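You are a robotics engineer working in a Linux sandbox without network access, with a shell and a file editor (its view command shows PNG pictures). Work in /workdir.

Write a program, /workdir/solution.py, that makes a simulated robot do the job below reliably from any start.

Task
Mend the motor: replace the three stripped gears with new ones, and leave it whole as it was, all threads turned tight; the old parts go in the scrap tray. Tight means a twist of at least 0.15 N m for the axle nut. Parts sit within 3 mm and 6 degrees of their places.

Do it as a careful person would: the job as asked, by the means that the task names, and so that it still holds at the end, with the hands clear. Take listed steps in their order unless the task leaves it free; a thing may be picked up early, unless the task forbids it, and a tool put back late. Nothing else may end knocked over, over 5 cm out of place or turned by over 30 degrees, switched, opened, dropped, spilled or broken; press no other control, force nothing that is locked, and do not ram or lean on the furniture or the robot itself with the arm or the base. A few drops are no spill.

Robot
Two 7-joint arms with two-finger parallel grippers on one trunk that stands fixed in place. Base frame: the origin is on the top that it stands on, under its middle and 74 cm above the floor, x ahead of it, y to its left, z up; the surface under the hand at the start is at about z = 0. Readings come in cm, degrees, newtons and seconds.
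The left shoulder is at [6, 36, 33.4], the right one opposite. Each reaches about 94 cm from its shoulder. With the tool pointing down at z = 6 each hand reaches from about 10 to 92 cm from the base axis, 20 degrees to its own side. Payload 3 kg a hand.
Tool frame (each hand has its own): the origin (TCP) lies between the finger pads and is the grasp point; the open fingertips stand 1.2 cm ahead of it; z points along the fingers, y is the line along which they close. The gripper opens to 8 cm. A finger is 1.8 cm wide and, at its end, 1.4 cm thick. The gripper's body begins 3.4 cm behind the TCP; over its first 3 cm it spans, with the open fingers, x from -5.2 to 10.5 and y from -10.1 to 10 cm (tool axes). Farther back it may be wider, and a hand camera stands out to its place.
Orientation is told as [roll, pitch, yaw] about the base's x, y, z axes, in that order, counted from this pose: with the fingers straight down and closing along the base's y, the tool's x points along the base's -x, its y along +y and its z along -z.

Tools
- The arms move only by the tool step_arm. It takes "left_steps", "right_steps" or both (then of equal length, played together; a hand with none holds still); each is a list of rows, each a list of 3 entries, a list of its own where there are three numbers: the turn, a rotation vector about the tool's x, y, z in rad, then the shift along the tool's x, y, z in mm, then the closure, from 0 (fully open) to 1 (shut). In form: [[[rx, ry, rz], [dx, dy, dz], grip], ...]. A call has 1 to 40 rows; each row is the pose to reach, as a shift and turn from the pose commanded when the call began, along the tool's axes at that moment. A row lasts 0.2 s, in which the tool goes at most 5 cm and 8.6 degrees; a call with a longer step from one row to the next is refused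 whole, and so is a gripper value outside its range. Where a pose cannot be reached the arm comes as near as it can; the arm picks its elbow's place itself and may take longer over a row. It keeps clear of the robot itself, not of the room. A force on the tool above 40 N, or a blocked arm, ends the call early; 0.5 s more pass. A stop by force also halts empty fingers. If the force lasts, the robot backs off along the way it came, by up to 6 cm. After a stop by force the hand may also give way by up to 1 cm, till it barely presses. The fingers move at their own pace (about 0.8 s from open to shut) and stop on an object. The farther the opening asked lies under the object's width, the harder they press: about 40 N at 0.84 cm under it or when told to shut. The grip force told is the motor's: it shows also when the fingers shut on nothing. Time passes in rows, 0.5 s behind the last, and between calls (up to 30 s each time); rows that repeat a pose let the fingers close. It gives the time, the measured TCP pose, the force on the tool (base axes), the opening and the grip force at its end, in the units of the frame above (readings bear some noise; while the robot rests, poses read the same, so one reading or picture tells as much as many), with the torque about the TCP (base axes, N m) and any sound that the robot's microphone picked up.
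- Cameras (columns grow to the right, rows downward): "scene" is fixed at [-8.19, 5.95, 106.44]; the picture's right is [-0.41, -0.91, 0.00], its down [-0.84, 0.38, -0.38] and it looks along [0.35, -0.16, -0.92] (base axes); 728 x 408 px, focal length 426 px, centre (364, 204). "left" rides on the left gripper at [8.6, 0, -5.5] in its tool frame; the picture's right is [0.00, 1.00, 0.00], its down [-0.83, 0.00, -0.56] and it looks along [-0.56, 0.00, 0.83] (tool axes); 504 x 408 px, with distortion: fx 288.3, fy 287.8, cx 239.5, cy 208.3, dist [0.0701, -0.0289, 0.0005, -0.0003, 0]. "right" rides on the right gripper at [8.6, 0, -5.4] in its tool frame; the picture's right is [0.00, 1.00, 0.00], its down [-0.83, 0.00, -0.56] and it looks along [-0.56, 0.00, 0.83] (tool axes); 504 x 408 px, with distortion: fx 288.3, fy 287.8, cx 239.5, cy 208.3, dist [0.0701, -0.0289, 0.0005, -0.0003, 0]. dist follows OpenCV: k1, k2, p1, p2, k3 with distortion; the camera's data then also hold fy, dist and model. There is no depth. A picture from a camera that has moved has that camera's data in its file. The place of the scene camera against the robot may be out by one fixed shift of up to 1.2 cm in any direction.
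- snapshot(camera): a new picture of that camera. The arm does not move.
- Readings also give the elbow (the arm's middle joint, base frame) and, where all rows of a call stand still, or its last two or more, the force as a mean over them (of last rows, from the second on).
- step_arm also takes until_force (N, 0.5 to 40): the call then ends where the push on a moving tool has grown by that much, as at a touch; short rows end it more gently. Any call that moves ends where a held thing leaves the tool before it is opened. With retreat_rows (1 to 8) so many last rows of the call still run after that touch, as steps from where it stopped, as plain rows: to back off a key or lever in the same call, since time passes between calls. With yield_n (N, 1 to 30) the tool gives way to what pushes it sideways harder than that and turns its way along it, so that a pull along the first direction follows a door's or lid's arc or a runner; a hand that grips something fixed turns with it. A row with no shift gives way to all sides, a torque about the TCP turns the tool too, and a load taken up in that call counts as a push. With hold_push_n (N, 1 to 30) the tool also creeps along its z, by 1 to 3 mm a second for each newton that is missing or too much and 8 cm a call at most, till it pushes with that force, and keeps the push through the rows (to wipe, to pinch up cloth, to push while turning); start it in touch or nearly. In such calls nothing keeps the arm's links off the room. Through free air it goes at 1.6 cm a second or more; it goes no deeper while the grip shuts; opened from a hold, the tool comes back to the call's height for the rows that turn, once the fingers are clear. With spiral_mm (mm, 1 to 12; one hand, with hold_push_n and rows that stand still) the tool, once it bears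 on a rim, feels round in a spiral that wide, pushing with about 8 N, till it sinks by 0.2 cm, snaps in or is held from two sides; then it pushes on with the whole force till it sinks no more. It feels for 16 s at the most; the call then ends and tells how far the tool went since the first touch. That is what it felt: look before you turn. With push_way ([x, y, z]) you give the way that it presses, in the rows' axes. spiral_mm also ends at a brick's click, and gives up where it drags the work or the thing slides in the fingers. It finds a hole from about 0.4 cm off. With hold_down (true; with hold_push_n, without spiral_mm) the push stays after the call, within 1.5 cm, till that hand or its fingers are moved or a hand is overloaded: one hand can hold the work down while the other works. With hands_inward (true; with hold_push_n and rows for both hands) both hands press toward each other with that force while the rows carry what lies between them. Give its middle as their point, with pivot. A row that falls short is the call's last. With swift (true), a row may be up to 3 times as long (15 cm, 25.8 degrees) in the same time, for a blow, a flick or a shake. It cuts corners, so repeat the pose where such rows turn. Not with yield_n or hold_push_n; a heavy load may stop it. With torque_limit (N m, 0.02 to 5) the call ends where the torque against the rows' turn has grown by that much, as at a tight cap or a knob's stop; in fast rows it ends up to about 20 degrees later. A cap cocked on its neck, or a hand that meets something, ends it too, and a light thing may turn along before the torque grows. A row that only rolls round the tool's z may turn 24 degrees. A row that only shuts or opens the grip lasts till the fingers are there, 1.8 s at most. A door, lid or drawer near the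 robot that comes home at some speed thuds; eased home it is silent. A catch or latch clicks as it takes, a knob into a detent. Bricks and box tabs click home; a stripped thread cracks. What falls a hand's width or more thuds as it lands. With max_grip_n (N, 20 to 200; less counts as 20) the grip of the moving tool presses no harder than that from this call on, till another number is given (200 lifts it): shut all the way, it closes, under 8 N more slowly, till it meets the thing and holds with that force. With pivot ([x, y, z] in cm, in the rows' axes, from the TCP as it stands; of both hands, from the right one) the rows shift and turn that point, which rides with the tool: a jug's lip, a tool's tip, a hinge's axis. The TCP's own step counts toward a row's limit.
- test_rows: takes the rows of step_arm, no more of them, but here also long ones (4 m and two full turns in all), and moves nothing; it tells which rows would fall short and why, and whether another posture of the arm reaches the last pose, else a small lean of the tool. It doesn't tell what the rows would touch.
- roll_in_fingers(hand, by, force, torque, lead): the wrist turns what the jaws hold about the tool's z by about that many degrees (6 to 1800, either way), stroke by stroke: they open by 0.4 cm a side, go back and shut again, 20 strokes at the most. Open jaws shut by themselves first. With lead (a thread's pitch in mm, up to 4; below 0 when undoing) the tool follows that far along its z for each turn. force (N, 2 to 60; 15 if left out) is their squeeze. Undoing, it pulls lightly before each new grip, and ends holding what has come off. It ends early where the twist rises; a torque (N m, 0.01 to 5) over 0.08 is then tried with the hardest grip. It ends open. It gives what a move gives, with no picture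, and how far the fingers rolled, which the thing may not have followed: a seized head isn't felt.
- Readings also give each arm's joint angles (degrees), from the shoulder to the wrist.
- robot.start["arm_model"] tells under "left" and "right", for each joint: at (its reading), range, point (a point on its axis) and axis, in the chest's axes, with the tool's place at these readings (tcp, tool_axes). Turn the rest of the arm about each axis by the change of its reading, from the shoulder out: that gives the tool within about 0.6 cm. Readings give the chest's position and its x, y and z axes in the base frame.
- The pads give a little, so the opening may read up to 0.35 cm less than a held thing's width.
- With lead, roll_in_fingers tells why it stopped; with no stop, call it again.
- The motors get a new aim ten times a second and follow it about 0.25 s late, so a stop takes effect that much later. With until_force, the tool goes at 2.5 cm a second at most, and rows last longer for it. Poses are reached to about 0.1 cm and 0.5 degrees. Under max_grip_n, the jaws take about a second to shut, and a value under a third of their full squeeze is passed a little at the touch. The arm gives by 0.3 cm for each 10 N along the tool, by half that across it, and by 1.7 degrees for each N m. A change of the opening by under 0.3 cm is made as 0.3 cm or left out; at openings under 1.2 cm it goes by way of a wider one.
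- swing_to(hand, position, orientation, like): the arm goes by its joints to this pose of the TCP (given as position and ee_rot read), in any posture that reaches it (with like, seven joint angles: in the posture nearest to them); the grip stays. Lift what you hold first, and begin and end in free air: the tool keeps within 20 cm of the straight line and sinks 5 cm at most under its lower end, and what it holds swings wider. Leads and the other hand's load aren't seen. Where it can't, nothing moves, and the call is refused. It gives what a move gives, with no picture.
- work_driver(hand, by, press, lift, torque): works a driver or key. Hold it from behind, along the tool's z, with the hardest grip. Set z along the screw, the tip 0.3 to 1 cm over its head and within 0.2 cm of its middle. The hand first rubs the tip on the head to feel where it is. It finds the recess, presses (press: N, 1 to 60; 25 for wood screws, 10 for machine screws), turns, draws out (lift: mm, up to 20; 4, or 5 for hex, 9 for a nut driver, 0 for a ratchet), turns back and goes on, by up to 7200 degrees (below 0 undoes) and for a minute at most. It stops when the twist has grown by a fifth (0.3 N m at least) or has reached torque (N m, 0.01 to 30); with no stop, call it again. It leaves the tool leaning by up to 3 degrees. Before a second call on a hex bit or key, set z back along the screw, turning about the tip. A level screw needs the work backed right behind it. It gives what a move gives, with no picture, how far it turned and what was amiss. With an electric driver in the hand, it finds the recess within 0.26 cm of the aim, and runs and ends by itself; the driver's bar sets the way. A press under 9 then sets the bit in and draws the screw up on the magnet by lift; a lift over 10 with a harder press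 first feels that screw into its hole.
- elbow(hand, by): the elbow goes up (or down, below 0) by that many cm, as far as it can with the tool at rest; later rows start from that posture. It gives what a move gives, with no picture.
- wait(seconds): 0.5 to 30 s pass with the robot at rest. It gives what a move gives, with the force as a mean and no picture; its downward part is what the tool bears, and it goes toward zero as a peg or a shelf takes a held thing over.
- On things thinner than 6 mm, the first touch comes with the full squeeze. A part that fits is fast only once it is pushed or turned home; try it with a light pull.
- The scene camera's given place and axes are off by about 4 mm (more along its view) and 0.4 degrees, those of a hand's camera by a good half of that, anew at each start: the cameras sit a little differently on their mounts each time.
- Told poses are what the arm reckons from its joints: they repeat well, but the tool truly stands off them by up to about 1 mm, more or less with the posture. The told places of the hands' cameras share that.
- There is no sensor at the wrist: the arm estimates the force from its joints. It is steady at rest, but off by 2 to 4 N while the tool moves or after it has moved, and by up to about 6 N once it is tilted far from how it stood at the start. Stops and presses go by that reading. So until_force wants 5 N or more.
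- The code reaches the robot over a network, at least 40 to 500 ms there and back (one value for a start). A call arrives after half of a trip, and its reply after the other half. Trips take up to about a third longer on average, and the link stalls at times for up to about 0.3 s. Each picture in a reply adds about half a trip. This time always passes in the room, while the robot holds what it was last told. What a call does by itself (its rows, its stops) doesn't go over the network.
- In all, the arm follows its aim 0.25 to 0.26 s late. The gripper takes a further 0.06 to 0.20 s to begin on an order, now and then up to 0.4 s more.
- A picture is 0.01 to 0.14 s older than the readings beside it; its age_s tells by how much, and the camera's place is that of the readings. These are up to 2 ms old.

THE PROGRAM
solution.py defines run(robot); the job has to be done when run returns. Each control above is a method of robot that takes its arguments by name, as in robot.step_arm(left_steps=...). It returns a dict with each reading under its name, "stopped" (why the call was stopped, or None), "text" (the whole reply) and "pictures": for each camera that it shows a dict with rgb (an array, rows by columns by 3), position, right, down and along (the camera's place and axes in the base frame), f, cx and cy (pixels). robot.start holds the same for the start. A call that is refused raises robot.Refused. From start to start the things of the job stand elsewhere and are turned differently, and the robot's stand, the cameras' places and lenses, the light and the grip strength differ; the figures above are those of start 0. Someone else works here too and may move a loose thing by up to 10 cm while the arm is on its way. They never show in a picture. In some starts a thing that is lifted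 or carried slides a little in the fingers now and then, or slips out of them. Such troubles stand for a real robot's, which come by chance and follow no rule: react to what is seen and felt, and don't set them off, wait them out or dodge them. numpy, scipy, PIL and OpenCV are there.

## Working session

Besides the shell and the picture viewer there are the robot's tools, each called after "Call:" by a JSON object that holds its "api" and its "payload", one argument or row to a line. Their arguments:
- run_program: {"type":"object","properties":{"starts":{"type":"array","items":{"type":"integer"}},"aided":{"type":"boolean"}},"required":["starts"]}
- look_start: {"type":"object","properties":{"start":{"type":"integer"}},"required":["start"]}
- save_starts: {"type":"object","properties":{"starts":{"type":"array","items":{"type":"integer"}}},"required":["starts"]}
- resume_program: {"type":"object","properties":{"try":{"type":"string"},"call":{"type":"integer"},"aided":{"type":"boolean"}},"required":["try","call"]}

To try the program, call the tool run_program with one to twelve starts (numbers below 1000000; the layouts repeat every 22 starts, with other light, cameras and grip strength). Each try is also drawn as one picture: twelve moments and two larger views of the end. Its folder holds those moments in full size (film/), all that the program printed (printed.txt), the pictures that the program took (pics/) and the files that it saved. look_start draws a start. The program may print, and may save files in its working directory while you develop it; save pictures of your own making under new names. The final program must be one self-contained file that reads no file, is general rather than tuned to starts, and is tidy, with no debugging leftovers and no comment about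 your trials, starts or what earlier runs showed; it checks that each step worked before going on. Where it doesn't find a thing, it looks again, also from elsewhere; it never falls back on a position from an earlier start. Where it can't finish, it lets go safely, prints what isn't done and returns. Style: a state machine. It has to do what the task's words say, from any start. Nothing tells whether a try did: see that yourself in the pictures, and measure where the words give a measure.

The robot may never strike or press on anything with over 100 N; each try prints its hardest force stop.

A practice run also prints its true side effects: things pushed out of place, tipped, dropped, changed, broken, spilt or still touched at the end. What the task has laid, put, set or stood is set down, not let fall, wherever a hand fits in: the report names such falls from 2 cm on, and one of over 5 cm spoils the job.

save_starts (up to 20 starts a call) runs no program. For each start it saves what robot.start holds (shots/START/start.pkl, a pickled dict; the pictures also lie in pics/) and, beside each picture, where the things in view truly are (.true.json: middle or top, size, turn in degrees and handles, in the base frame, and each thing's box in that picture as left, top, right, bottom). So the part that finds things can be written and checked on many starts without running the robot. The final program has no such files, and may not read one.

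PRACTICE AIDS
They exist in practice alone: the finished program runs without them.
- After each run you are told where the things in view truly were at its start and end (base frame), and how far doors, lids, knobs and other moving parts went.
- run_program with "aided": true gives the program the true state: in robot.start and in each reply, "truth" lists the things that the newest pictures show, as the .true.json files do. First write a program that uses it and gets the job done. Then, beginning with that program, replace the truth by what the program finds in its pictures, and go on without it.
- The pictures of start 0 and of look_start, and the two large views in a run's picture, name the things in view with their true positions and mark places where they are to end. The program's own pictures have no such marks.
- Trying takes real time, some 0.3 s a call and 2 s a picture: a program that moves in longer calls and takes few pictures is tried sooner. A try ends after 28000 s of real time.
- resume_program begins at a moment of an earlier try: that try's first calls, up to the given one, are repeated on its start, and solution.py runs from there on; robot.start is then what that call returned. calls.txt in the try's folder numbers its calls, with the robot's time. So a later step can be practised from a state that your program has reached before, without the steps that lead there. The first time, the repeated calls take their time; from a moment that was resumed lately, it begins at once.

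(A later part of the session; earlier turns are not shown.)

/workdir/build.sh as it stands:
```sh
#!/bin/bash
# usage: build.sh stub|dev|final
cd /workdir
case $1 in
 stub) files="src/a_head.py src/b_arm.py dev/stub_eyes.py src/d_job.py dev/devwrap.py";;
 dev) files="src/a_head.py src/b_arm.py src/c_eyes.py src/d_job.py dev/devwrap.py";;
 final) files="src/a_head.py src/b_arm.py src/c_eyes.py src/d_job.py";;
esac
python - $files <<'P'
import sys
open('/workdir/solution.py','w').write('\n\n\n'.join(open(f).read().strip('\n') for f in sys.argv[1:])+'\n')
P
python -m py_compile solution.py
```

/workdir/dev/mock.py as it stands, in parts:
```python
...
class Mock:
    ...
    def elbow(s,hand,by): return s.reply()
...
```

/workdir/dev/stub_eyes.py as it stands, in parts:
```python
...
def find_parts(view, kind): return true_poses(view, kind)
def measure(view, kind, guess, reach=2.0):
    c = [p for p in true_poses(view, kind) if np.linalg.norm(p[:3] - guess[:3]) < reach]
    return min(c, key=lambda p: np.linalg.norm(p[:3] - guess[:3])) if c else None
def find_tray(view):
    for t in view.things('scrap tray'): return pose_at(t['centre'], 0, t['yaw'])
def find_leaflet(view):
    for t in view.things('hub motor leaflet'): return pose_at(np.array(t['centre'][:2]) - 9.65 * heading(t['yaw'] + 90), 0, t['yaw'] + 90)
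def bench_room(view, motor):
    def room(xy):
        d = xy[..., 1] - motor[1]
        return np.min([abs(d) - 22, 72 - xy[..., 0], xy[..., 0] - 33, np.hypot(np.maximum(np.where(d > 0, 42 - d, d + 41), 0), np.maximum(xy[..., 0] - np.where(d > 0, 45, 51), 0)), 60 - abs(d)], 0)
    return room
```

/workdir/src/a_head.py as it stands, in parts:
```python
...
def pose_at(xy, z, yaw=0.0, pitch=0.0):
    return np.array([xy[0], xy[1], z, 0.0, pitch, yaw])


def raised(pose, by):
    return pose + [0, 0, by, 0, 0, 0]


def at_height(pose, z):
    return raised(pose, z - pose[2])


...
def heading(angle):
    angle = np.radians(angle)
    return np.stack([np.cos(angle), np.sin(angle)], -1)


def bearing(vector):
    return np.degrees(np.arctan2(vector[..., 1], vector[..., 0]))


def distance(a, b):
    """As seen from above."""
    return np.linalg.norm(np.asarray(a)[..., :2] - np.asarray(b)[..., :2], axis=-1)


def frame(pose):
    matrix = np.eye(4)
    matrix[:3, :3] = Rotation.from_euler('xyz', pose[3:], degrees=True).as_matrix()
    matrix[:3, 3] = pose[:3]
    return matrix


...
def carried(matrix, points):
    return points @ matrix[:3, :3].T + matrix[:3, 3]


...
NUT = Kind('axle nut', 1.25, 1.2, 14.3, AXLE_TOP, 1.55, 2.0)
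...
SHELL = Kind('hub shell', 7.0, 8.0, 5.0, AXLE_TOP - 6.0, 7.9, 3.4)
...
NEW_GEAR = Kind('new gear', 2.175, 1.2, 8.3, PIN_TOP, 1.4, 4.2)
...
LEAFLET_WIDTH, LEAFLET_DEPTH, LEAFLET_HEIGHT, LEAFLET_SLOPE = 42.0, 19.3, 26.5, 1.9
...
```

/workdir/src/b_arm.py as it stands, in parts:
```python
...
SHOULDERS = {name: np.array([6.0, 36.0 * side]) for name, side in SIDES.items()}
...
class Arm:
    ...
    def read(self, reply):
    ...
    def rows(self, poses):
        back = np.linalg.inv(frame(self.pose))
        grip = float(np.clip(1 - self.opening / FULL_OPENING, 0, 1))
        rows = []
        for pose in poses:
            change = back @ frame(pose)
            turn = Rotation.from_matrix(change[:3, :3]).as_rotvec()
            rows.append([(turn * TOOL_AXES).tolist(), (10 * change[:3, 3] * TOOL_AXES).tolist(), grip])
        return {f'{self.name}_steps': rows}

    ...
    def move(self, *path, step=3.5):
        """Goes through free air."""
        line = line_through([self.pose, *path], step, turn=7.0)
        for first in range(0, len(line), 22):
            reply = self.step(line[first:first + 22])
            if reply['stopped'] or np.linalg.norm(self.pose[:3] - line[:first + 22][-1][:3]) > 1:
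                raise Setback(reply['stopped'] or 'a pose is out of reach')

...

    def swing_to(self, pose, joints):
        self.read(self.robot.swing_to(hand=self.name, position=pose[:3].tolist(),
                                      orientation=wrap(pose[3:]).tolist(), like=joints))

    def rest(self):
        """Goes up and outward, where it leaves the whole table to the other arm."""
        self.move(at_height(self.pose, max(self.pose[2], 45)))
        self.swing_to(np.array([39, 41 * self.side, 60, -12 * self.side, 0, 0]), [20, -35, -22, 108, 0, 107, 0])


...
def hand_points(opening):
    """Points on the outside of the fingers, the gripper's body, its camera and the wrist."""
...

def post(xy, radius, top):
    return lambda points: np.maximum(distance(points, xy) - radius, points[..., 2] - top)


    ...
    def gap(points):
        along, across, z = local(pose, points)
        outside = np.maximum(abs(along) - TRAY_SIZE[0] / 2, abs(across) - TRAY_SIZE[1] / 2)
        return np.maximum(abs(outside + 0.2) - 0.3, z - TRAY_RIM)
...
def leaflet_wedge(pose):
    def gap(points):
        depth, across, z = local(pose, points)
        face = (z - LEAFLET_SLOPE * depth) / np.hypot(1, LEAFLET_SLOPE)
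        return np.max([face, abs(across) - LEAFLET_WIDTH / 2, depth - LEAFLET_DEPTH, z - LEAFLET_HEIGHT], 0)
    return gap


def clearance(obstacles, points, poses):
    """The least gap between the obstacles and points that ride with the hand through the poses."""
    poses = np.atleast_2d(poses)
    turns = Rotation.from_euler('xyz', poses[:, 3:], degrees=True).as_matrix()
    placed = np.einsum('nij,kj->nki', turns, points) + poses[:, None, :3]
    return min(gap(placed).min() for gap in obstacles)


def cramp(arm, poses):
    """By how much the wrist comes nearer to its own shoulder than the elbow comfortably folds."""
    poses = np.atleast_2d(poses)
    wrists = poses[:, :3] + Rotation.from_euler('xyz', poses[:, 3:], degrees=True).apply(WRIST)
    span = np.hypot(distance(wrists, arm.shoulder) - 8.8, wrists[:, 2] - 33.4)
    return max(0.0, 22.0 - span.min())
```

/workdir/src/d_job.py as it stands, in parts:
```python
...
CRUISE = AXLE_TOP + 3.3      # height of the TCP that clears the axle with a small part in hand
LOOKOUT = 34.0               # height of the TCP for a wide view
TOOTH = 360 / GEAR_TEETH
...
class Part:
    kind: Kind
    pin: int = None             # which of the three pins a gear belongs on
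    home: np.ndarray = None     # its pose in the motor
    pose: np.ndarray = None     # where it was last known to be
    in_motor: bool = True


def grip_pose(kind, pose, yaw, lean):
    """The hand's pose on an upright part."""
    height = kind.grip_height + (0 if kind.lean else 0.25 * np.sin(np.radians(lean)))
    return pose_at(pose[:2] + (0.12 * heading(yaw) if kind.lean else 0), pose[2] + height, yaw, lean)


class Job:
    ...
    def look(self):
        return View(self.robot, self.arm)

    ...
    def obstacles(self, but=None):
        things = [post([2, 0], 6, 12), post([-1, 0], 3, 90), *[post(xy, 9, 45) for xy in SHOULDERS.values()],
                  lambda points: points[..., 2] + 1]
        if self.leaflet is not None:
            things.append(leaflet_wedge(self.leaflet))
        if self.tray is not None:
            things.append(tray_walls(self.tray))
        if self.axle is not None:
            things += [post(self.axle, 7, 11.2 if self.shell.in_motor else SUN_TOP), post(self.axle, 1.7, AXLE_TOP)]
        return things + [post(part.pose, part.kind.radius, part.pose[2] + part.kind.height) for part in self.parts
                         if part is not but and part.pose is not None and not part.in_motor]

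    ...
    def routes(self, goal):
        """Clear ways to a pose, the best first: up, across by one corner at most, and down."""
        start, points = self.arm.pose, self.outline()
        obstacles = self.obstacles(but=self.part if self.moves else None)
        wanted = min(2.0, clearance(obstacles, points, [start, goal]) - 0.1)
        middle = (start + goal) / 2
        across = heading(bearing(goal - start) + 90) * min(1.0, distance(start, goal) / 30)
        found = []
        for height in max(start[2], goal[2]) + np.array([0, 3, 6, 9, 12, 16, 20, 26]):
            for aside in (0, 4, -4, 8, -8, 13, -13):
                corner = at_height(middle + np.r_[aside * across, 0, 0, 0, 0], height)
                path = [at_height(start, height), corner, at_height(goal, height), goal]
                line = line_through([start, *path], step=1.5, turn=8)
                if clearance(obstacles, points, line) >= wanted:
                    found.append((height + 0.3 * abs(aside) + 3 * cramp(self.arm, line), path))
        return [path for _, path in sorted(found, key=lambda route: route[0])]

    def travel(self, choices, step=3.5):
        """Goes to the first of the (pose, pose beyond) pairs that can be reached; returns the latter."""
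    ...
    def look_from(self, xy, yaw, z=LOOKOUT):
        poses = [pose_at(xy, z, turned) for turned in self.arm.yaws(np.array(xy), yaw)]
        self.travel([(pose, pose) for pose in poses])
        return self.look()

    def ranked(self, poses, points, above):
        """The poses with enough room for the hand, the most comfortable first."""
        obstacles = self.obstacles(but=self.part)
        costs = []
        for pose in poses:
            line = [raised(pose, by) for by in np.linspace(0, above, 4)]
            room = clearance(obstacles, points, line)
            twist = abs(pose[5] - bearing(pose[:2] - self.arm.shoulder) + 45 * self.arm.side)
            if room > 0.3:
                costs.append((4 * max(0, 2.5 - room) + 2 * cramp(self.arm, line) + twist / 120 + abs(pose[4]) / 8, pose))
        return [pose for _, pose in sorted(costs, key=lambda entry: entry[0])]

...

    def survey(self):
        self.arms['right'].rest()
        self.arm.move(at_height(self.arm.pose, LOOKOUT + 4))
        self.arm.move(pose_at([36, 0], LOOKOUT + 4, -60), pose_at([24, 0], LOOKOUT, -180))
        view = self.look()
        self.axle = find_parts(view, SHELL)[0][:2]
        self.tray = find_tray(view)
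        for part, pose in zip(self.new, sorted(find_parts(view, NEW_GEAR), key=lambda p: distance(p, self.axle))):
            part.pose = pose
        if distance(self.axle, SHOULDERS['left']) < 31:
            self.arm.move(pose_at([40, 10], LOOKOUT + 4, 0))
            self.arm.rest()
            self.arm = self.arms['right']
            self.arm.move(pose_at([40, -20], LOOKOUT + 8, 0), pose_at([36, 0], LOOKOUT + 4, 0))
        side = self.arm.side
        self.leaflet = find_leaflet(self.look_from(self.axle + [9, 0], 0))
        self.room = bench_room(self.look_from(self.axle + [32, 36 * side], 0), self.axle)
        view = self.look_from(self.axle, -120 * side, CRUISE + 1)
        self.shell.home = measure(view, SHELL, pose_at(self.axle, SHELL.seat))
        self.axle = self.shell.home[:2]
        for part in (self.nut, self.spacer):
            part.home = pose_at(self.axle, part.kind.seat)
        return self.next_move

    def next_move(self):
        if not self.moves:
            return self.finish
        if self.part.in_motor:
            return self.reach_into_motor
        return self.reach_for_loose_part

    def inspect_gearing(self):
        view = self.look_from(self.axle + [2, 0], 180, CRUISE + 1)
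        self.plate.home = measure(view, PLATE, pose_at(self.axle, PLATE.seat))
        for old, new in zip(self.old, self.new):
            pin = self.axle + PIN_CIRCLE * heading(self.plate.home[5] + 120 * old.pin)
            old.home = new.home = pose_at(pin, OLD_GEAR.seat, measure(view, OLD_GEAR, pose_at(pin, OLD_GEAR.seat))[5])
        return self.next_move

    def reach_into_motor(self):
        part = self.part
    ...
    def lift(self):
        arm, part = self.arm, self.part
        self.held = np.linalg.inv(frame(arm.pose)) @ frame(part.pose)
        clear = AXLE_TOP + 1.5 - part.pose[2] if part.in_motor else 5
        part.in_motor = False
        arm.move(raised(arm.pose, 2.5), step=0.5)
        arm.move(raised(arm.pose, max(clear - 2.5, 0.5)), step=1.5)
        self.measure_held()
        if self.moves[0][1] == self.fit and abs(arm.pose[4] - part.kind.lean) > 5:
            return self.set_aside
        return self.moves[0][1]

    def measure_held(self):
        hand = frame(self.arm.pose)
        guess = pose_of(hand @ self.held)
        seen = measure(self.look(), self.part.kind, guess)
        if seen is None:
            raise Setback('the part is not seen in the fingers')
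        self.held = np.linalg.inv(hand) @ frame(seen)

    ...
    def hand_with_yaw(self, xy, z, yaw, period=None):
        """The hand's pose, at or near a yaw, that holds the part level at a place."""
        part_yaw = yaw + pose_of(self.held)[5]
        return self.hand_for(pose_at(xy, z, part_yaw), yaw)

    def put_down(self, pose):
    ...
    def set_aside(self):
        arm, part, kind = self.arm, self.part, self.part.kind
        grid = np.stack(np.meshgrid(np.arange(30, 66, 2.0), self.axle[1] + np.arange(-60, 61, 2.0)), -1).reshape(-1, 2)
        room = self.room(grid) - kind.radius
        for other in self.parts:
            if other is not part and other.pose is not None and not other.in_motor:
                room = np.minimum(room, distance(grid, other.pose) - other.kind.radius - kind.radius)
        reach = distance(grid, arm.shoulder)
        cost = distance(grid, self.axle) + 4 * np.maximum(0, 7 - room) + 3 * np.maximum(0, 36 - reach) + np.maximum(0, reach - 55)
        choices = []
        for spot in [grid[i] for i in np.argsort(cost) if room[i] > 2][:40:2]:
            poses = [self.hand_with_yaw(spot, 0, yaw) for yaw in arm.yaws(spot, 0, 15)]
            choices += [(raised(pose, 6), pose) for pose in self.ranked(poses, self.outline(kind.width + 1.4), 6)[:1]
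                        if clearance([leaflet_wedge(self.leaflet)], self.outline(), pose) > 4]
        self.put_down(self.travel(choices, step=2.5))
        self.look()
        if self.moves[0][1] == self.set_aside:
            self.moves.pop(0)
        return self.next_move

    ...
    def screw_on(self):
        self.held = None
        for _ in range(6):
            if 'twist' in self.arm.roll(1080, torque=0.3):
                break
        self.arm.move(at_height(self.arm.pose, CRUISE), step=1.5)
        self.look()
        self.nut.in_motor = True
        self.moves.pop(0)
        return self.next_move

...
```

View /workdir/v/a.png

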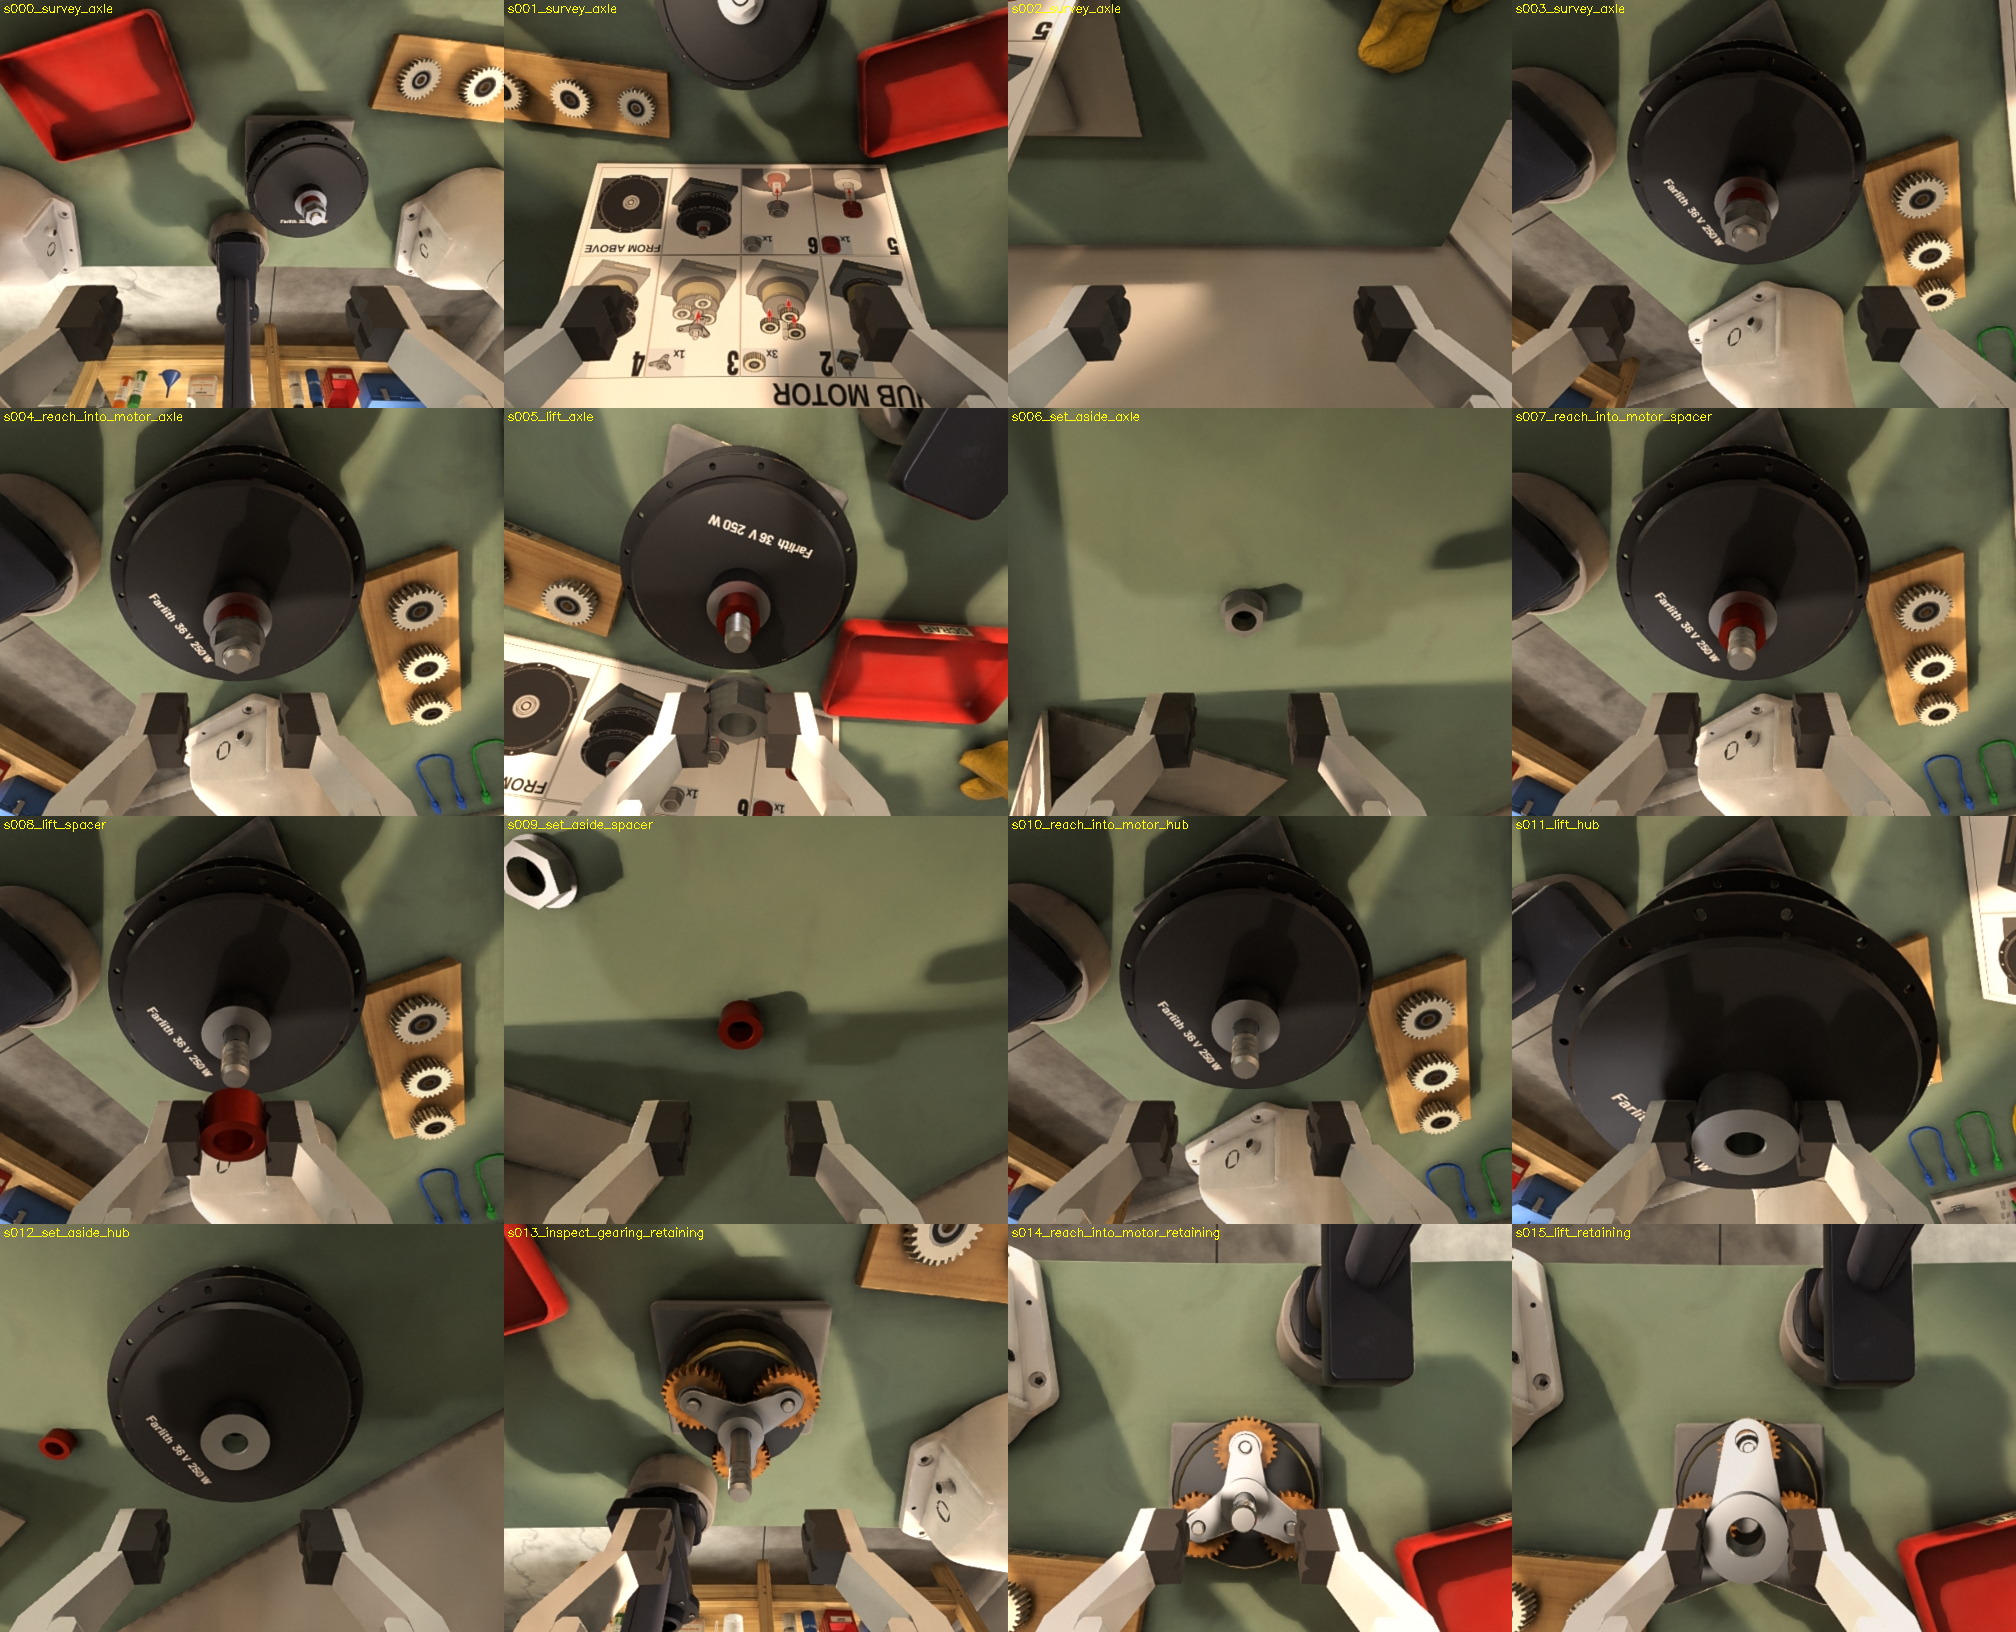

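```bash
cd /workdir && python - <<'E'
import re
p='src/b_arm.py'; s=open(p).read()
s=s.replace("""        rows = []
        for pose in poses:
            change = back @ frame(pose)
            turn = Rotation.from_matrix(change[:3, :3]).as_rotvec()
""","""        rows, turn = [], np.zeros(3)
        for pose in poses:
            change = back @ frame(pose)
            before, turn = turn, Rotation.from_matrix(change[:3, :3]).as_rotvec()
            if np.linalg.norm(turn - before) > np.pi:
                turn = turn * (1 - 2 * np.pi / np.linalg.norm(turn))
""")
s=s.replace("""    def swing_to(self""","""    def unwind(self):
        \"\"\"Turns the wrist to the middle of its range and raises the elbow again.\"\"\"
        self.move(pose_at(self.pose, self.pose[2], bearing(self.pose[:2] - self.shoulder) - 40 * self.side))
        self.read(self.robot.elbow(hand=self.name, by=15))

    def swing_to(self""")
s=s.replace('''def clearance(obstacles, points, poses):
    """The least gap between the obstacles and points that ride with the hand through the poses."""''','''def clearances(obstacles, points, poses):
    """The least gap between each obstacle and points that ride with the hand through the poses."""''')
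s=s.replace("    return min(gap(placed).min() for gap in obstacles)","    return np.array([gap(placed).min() for gap in obstacles])")
s=s.replace("""        return np.max([face, abs(across) - LEAFLET_WIDTH / 2, depth - LEAFLET_DEPTH, z - LEAFLET_HEIGHT], 0)
""","""        return np.max([face, abs(across) - LEAFLET_WIDTH / 2, depth - LEAFLET_DEPTH, z - LEAFLET_HEIGHT], 0) / 2
""")
open(p,'w').write(s)

p='src/d_job.py'; s=open(p).read()
s=s.replace("wanted = min(2.0, clearance(obstacles, points, [start, goal]) - 0.1)","wanted = np.minimum(2.0, clearances(obstacles, points, [start, goal]) - 0.1)")
s=s.replace("if clearance(obstacles, points, line) >= wanted:","if np.all(clearances(obstacles, points, line) >= wanted):")
s=s.replace("room = clearance(obstacles, points, line)","room = clearances(obstacles, points, line).min()")
s=s.replace("    in_motor: bool = True\n","    in_motor: bool = True\n    spot: np.ndarray = None     # the hand's pose that parks it\n")
a=s.index("    def survey(self):"); b=s.index("    def next_move(self):")
s=s[:a]+'''    def survey(self):
        self.arms['right'].rest()
        self.arm.move(at_height(self.arm.pose, LOOKOUT))
        self.arm.move(pose_at([38, 0], LOOKOUT, -60), pose_at([26, 0], LOOKOUT, -180))
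        view = self.look()
        self.axle = find_parts(view, SHELL)[0][:2]
        if distance(self.axle, SHOULDERS['left']) < 31:
            self.arm.move(pose_at([40, 10], LOOKOUT, 0))
            self.arm.rest()
            self.arm = self.arms['right']
            self.arm.move(pose_at([40, -20], LOOKOUT + 4, 0), pose_at([36, 0], LOOKOUT, 0))
        side = self.arm.side
        self.leaflet = pose_at(self.axle + [18, 0], 0, 0)
        view = self.look_from(self.axle + [13, 0], 180)
        self.tray = find_tray(view)
        for part, pose in zip(self.new, sorted(find_parts(view, NEW_GEAR), key=lambda p: distance(p, self.axle))):
            part.pose = pose
        self.room = bench_room(self.look_from(self.axle + [24, 38 * side], 0), self.axle)
        self.look_from(self.axle + [44, 38 * side], 180)
        self.leaflet = find_leaflet(self.look_from(self.axle + [14, 0], 0))
        for yaw, z in ((50, 27), (-30, 21), (-210, 24), (-120, CRUISE)):
            view = self.look_from(self.axle, yaw * side, z)
        self.shell.home = measure(view, SHELL, pose_at(self.axle, SHELL.seat))
        self.axle = self.shell.home[:2]
        for part in (self.nut, self.spacer):
            part.home = pose_at(self.axle, part.kind.seat)
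        for part in (self.plate, self.shell, self.nut, self.spacer):
            part.spot = self.parking(part)[0]
            print('SPOT', part.kind.name, part.spot)
        return self.next_move

    def parking(self, part):
        """The hand's poses that put a part on free table, clear of the spots kept for others."""
        arm, kind = self.arm, part.kind
        rim = np.c_[kind.radius * heading(np.arange(0, 360, 30)), np.zeros(12)]
        obstacles = self.obstacles(but=part) + [lambda points: self.room(points) + 0.4 * np.maximum(0, points[..., 2] - 6)]
        for other in self.parts:
            if other is not part and other.spot is not None and (other.in_motor or other.pose is None):
                obstacles.append(post(other.spot, other.kind.radius + 1, other.kind.height))
                if other.kind.lean and kind.height > 2:
                    obstacles += [post(other.spot[:2] + offset, 5, 30) for offset in
                                  (12 * heading(other.spot[5]), 7 * heading(other.spot[5] + 60), 7 * heading(other.spot[5] - 60))]
        grid = np.stack(np.meshgrid(np.arange(20, 70, 2.0), np.arange(-70, 71, 2.0)), -1).reshape(-1, 2)
        reach = distance(grid, arm.shoulder)
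        grid = grid[(self.room(grid) > kind.radius + 2) & (reach > 32) & (reach < 60)]
        found = []
        for spot in grid:
            outward = bearing(spot - arm.shoulder)
            for yaw in outward - arm.side * np.array([-30, 0, 30] if kind.lean else [0, 45, 90]):
                pose = grip_pose(kind, pose_at(spot, 0), yaw, kind.lean)
                points = np.vstack([hand_points(kind.width + 1.4), carried(np.linalg.inv(frame(pose)), rim + [*spot, 0])])
                room = np.delete(clearances(obstacles, points, pose), 4).min()
                if room > 0.5:
                    found.append((distance(spot, self.axle) + 6 * max(0, 3 - room) + 3 * cramp(arm, pose), pose))
        return [pose for _, pose in sorted(found, key=lambda entry: entry[0])]

'''+s[b:]
a=s.index("        grid = np.stack(np.meshgrid(np.arange(30, 66, 2.0)"); b=s.index("        self.put_down(self.travel(choices, step=2.5))")
s=s[:a]+'''        poses = [self.hand_with_yaw(spot[:2] - (0.12 * heading(spot[5]) if kind.lean else 0), 0, spot[5]) for spot in self.parking(part)[:24:3]]
        choices = [(raised(pose, 6), pose) for pose in poses]
'''+s[b:]
s=s.replace("""        self.measure_held()
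        if self.moves[0][1] == self.fit and""","""        if part.kind is NUT and part.pose[2] > NUT.seat:
            arm.unwind()
        self.measure_held()
        if self.moves[0][1] == self.fit and""")
s=s.replace("""        self.arm.move(at_height(self.arm.pose, CRUISE), step=1.5)
        self.look()
        self.nut.in_motor = True""","""        self.arm.move(at_height(self.arm.pose, CRUISE), step=1.5)
        self.arm.unwind()
        self.look()
        self.nut.in_motor = True""")
s=s.replace("LOOKOUT = 34.0 ","LOOKOUT = 40.0 ")
open(p,'w').write(s)
p='dev/mock.py'; s=open(p).read()
open(p,'w').write(s)
E
./build.sh stub && time python dev/mock.py 0 12 10 && grep -h SPOT /tmp/mock/log*.txt
```

```text
    ~~~~~~~~~~~~~~^^
  File "/workdir/solution.py", line 345, in run
    state = state()
  File "/workdir/solution.py", line 476, in survey
    part.spot = self.parking(part)[0]
                ~~~~~~~~~~~~~~~~~~^^^
IndexError: list index out of range
real seconds 1
axle nut [ 15.   -8.   14.3   0.    0.  -90. ]
axle spacer [ 15.  -8.  13.   0.   0. -90.]
hub shell [ 15.  -8.   5.   0.   0. -90.]
retaining plate [  15.    -8.     9.6    0.     0.  -180. ]
stripped gear [ 11.6  -8.    8.3   0.    0.  180. ]
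stripped gear [16.7 -5.1  8.3  0.   0.  60. ]
stripped gear [ 16.7 -10.9   8.3   0.    0.  -60. ]
planet gear [ 25.6 -20.7   2.3   0.    0.  -96. ]
planet gear [ 24.8 -28.2   2.3   0.    0.  -65. ]
planet gear [ 24.  -35.6   2.3   0.    0.  -34. ]
    ~~~~~~~~~~~~~~^^
  File "/workdir/solution.py", line 345, in run
    state = state()
  File "/workdir/solution.py", line 476, in survey
    part.spot = self.parking(part)[0]
                ~~~~~~~~~~~~~~~~~~^^^
IndexError: list index out of range
real seconds 1
axle nut [ 15.    2.   14.3   0.    0.  -90. ]
axle spacer [ 15.   2.  13.   0.   0. -90.]
hub shell [ 15.   2.   5.   0.   0. -90.]
retaining plate [  15.     2.     9.6    0.     0.  -180. ]
stripped gear [ 11.6   2.    8.3   0.    0.  180. ]
stripped gear [16.7  4.9  8.3  0.   0.  60. ]
stripped gear [ 16.7  -0.9   8.3   0.    0.  -60. ]
planet gear [  25.3  -13.2    2.3    0.     0.  -115. ]
planet gear [ 22.1 -20.    2.3   0.    0.  -84. ]
planet gear [ 18.9 -26.7   2.3   0.    0.  -53. ]
    ~~~~~~~~~~~~~~^^
  File "/workdir/solution.py", line 345, in run
    state = state()
  File "/workdir/solution.py", line 476, in survey
    part.spot = self.parking(part)[0]
                ~~~~~~~~~~~~~~~~~~^^^
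IndexError: list index out of range
real seconds 1
axle nut [ 15.   12.   14.3   0.    0.  -90. ]
axle spacer [ 15.  12.  13.   0.   0. -90.]
hub shell [ 15.  12.   5.   0.   0. -90.]
retaining plate [  15.    12.     9.6    0.     0.  -180. ]
stripped gear [ 11.6  12.    8.3   0.    0.  180. ]
stripped gear [16.7 14.9  8.3  0.   0.  60. ]
stripped gear [ 16.7   9.1   8.3   0.    0.  -60. ]
planet gear [ 20.5  -3.2   2.3   0.    0.  -80. ]
planet gear [ 21.8 -10.6   2.3   0.    0.  -49. ]
planet gear [ 23.2 -18.    2.3   0.    0.  -18. ]
SPOT retaining plate [52.11 28.04  1.93  0.   40.   20.13]
SPOT retaining plate [ 50.11 -21.96   1.93   0.    40.    17.65]
SPOT hub shell [ 62.   -38.     7.9    0.     0.    87.95]
SPOT axle nut [ 60.   -18.     1.55   0.     0.    63.43]
SPOT retaining plate [54.1  38.06  1.93  0.   40.   32.39]
real	0m4.189s
user	0m4.142s
sys	0m0.100s
```

```bash
cd /workdir && python - <<'E'
p='src/d_job.py'; s=open(p).read()
a=s.index("        for part in (self.plate, self.shell, self.nut, self.spacer):"); b=s.index("    def next_move(self):")
s=s[:a]+'''        self.kept_free = self.parking(self.shell)[0][0]
        return self.next_move

    def parking(self, part):
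        """Spots on the free table for a part, each with a yaw of the hand, the best first."""
        arm, kind = self.arm, part.kind
        obstacles = self.obstacles(but=part) + [lambda points: self.room(points) + 0.4 * np.maximum(0, points[..., 2] - 6)]
        grid = np.stack(np.meshgrid(np.arange(20, 70, 2.0), np.arange(-70, 71, 2.0)), -1).reshape(-1, 2)
        grid = grid[(self.room(grid) > kind.radius + 2) & (abs(distance(grid, arm.shoulder) - 46) < 14)]
        if self.shell.in_motor and part is not self.shell:
            grid = grid[distance(grid, self.kept_free) > SHELL.radius + kind.radius + 3]
        rim = np.c_[(kind.radius + 1) * heading(np.arange(0, 360, 30)), np.zeros(12)]
        found = []
        for spot in grid:
            for turn in (-30, 0, 30) if kind.lean else (0, 45, 90):
                yaw = bearing(spot - arm.shoulder) - arm.side * turn
                hand = grip_pose(kind, pose_at(spot, 0), yaw, kind.lean)
                room = min(clearances(obstacles, hand_points(kind.width + 1.4), hand).min(),
                           clearances(obstacles, rim, pose_at(spot, 0)).min())
                if room > 0.5:
                    found.append((distance(spot, self.axle) + 6 * max(0, 3 - room) + 3 * cramp(arm, hand), spot, yaw))
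        return [(spot, yaw) for _, spot, yaw in sorted(found, key=lambda entry: entry[0])]

'''+s[b:]
s=s.replace("    spot: np.ndarray = None     # the hand's pose that parks it\n","")
s=s.replace("poses = [self.hand_with_yaw(spot[:2] - (0.12 * heading(spot[5]) if kind.lean else 0), 0, spot[5]) for spot in self.parking(part)[:24:3]]","poses = [self.hand_with_yaw(spot, 0, yaw) for spot, yaw in self.parking(part)[:24:3]]\n        print('SPOT', kind.name, poses[0], len(self.parking(part)))")
s=s.replace("""        things = [post([2, 0], 6, 12), post([-1, 0], 3, 90), *[post(xy, 9, 45) for xy in SHOULDERS.values()],
                  lambda points: points[..., 2] + 1]""","""        things = [post([2, 0], 6, 12), post([-1, 0], 3, 90), *[post(xy, 9, 45) for xy in SHOULDERS.values()],
                  lambda points: points[..., 2] + 3]""")
open(p,'w').write(s)
E
./build.sh stub && time python dev/mock.py 0 12 10 | grep -v '^SPOT' && grep -h SPOT /tmp/mock/log{0,12,10}.txt
```

```text
FIT short by -0.09470685449866778
FIT short by -0.1001230108315152
FIT short by -0.09615473277668407
FIT short by -0.10502706168171194
FIT short by -0.09670642568595866
FIT short by -0.1069113534367645
real seconds 6
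axle nut [  15.    -8.    14.3   -0.     0.  -120.1]
axle spacer [  15.    -8.    12.9    0.     0.  -105. ]
hub shell [ 15.   -8.    4.9   0.    0.  -90. ]
retaining plate [  15.    -8.     9.5    0.     0.  -179.9]
stripped gear [ 24.7  12.5  -0.1   0.    0.  -60. ]
stripped gear [ 24.9  24.    0.8   0.    0.  -64.1]
stripped gear [ 23.   18.9   0.8   0.    0.  -90. ]
planet gear [ 11.6  -8.    8.2   0.    0.  -46.7]
planet gear [ 16.7 -10.9   8.2   0.    0.   20. ]
planet gear [  16.7   -5.1    8.2    0.     0.  -166.7]
FIT short by -0.09681840256150664
FIT short by -0.10749732961828329
FIT short by -0.09671114140927095
FIT short by -0.10076835875222656
FIT short by -0.10089839806325607
FIT short by -0.10070905682065856
real seconds 6
axle nut [  15.     2.    14.3   -0.    -0.  -120. ]
axle spacer [  15.     2.    12.9    0.     0.  -120. ]
hub shell [ 15.    2.    4.9   0.    0.  -90. ]
retaining plate [ 15.    2.    9.5   0.    0.  179.9]
stripped gear [ 24.9  24.2   0.8   0.    0.  -30. ]
stripped gear [ 22.   18.3   0.8   0.    0.  -19.1]
stripped gear [ 27.8  30.2   0.8   0.    0.  -30. ]
planet gear [  11.6    2.     8.2    0.     0.  -153.3]
planet gear [ 16.7  -0.9   8.2   0.    0.  -33.3]
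planet gear [ 16.7   4.9   8.2   0.    0.  126.6]
    ~~~~~~~~~~~~~~^^
  File "/workdir/solution.py", line 344, in run
    state = state()
  File "/workdir/solution.py", line 623, in set_aside
    print('SPOT', kind.name, poses[0], len(self.parking(part)))
                             ~~~~~^^^
IndexError: list index out of range
real seconds 2
axle nut [ 44.  -18.   -0.    0.    0.  -94.6]
axle spacer [ 44.  -18.   -0.    0.    0.  -94.7]
hub shell [  60.   -22.    -0.     0.     0.  -150.5]
retaining plate [  15.    12.    17.4    0.     0.  -180. ]
stripped gear [ 11.6  12.    8.3   0.    0.  180. ]
stripped gear [16.7 14.9  8.3  0.   0.  60. ]
stripped gear [ 16.7   9.1   8.3   0.    0.  -60. ]
planet gear [ 20.5  -3.2   2.3   0.    0.  -80. ]
planet gear [ 21.8 -10.6   2.3   0.    0.  -49. ]
planet gear [ 23.2 -18.    2.3   0.    0.  -18. ]
SPOT axle nut [  56.     26.      1.55    0.      0.   -101.31] 112
SPOT spacer [ 58.    32.     1.35   0.     0.   -94.4 ] 91
SPOT hub shell [ 44.    24.     7.9    0.     0.   -62.53] 115
SPOT retaining plate [52.1  38.06  1.93  0.   40.   32.49] 15
SPOT axle nut [ 44.    32.     1.55   0.     0.   -96.01] 24
SPOT spacer [ 44.    32.     1.35   0.     0.   -96.01] 24
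SPOT hub shell [ 44.    34.     7.9    0.     0.   -48.01] 145
SPOT retaining plate [54.09 46.08  1.93 -0.   40.   41.77] 30
SPOT axle nut [ 44.   -18.     1.55   0.     0.   115.35] 8
SPOT spacer [ 44.   -18.     1.35   0.     0.   115.35] 7
SPOT hub shell [ 60.   -22.     7.9    0.     0.    59.53] 58
    print('SPOT', kind.name, poses[0], len(self.parking(part)))
real	0m14.878s
user	0m14.859s
sys	0m0.186s
```

```bash
cd /workdir && python - <<'E'
p='src/d_job.py'; s=open(p).read()
s=s.replace("""        rim = np.c_[(kind.radius + 1) * heading(np.arange(0, 360, 30)), np.zeros(12)]
""","")
s=s.replace("""        found = []
        for spot in grid:
""","""        found = []
        for spot in grid:
            around = min(gap(np.r_[spot, 0.5]) for gap in obstacles[1:]) - kind.radius
""")
s=s.replace("""                room = min(clearances(obstacles, hand_points(kind.width + 1.4), hand).min(),
                           clearances(obstacles, rim, pose_at(spot, 0)).min())
""","""                room = min(around - 1, clearances(obstacles, hand_points(kind.width + 1.4), hand).min())
""")
s=s.replace("""        things = [post([2, 0], 6, 12), post([-1, 0], 3, 90), *[post(xy, 9, 45) for xy in SHOULDERS.values()],
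                  lambda points: points[..., 2] + 3]""","""        things = [table_top, post([2, 0], 6, 12), post([-1, 0], 3, 90), *[post(xy, 9, 45) for xy in SHOULDERS.values()]]""")
s=s.replace("        self.kept_free = self.parking(self.shell)[0][0]\n","        self.kept_free = self.parking(self.shell)[0][0]\n        print('SPOT kept', self.kept_free)\n")
open(p,'w').write(s)
p='src/b_arm.py'; s=open(p).read()
s=s.replace("def post(xy,","def table_top(points):\n    return points[..., 2] + 3\n\n\ndef post(xy,")
s=s.replace("""        return np.max([face, abs(across) - LEAFLET_WIDTH / 2, depth - LEAFLET_DEPTH, z - LEAFLET_HEIGHT], 0) / 2
""","""        return np.max([face, abs(across) - LEAFLET_WIDTH / 2, depth - LEAFLET_DEPTH, z - LEAFLET_HEIGHT], 0) - 1
""")
open(p,'w').write(s)
E
./build.sh stub && time python dev/mock.py 0 12 10 >/dev/null; grep -h SPOT /tmp/mock/log{0,12,10}.txt
```

```text
SPOT kept [44. 24.]
SPOT axle nut [  56.     24.      1.55    0.      0.   -103.5 ] 112
SPOT spacer [ 58.    30.     1.35   0.     0.   -96.58] 91
SPOT hub shell [ 44.    24.     7.9    0.     0.   -62.53] 28
SPOT retaining plate [52.1  36.06  1.93  0.   40.   30.  ] 21
SPOT kept [54. 36.]
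SPOT axle nut [60.   46.    1.55  0.    0.   10.49] 34
SPOT spacer [64.   42.    1.35  0.    0.    5.91] 14
SPOT hub shell [ 52.   36.    7.9   0.    0.  -45. ] 34
    print('SPOT', kind.name, poses[0], len(self.parking(part)))
SPOT kept [ 60. -22.]
SPOT axle nut [ 44.   -18.     1.55   0.     0.   115.35] 6
SPOT spacer [ 64.   -34.     1.35   0.     0.     1.97] 5
SPOT hub shell [ 60.   -22.     7.9    0.     0.    59.53] 29
    print('SPOT', kind.name, poses[0], len(self.parking(part)))
real	0m10.825s
user	0m10.731s
sys	0m0.224s
```

```bash
cd /workdir && python - <<'E'
p='src/d_job.py'; s=open(p).read()
s=s.replace("        self.look_from(self.axle + [44, 38 * side], 180)\n","")
s=s.replace("for yaw, z in ((50, 27), (-30, 21), (-210, 24), (-120, CRUISE)):","for yaw, z in ((-30, 23), (-210, 23), (-120, CRUISE)):")
s=s.replace("(-30, 0, 30) if kind.lean else (0, 45, 90)","(-60, -30, 0, 30, 60) if kind.lean else (0, 45, 90)")
s=s.replace("room = min(around - 1, clear","room = min(around, clear")
s=s.replace("if room > 0.5:\n                    found","if room > 1:\n                    found")
s=s.replace("self.room(points) + 0.4 * np.maximum(0, points[..., 2] - 6)","self.room(points) + 0.5 * points[..., 2]")
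open(p,'w').write(s)
E
./build.sh stub && time python dev/mock.py 0 12 10 >/dev/null; grep -h SPOT /tmp/mock/log{0,12,10}.txt; echo 'Job.next_move = lambda self: None' >> solution.py
```

```text
SPOT kept [44. 24.]
SPOT axle nut [  56.     24.      1.55    0.      0.   -103.5 ] 206
SPOT spacer [ 54.    30.     1.35   0.     0.   -52.13] 177
SPOT hub shell [ 44.    24.     7.9    0.     0.   -62.53] 37
SPOT retaining plate [52.1  38.06  1.93  0.   40.   32.49] 83
SPOT kept [44. 34.]
SPOT axle nut [ 56.    34.     1.55   0.     0.   -92.29] 195
SPOT spacer [ 54.    40.     1.35   0.     0.   -85.24] 174
SPOT hub shell [ 44.    34.     7.9    0.     0.   -48.01] 37
SPOT retaining plate [52.09 48.08  1.93  0.   40.   44.62] 77
SPOT kept [ 56. -20.]
SPOT axle nut [ 44.   -20.     1.55   0.     0.    67.83] 86
SPOT spacer [ 44.   -24.     1.35   0.     0.    62.53] 70
SPOT hub shell [ 56.   -20.     7.9    0.     0.    62.74] 56
SPOT retaining plate [ 60.06 -34.1    1.93   0.    40.   -57.88] 13
real	0m17.666s
user	0m17.615s
sys	0m0.184s
```

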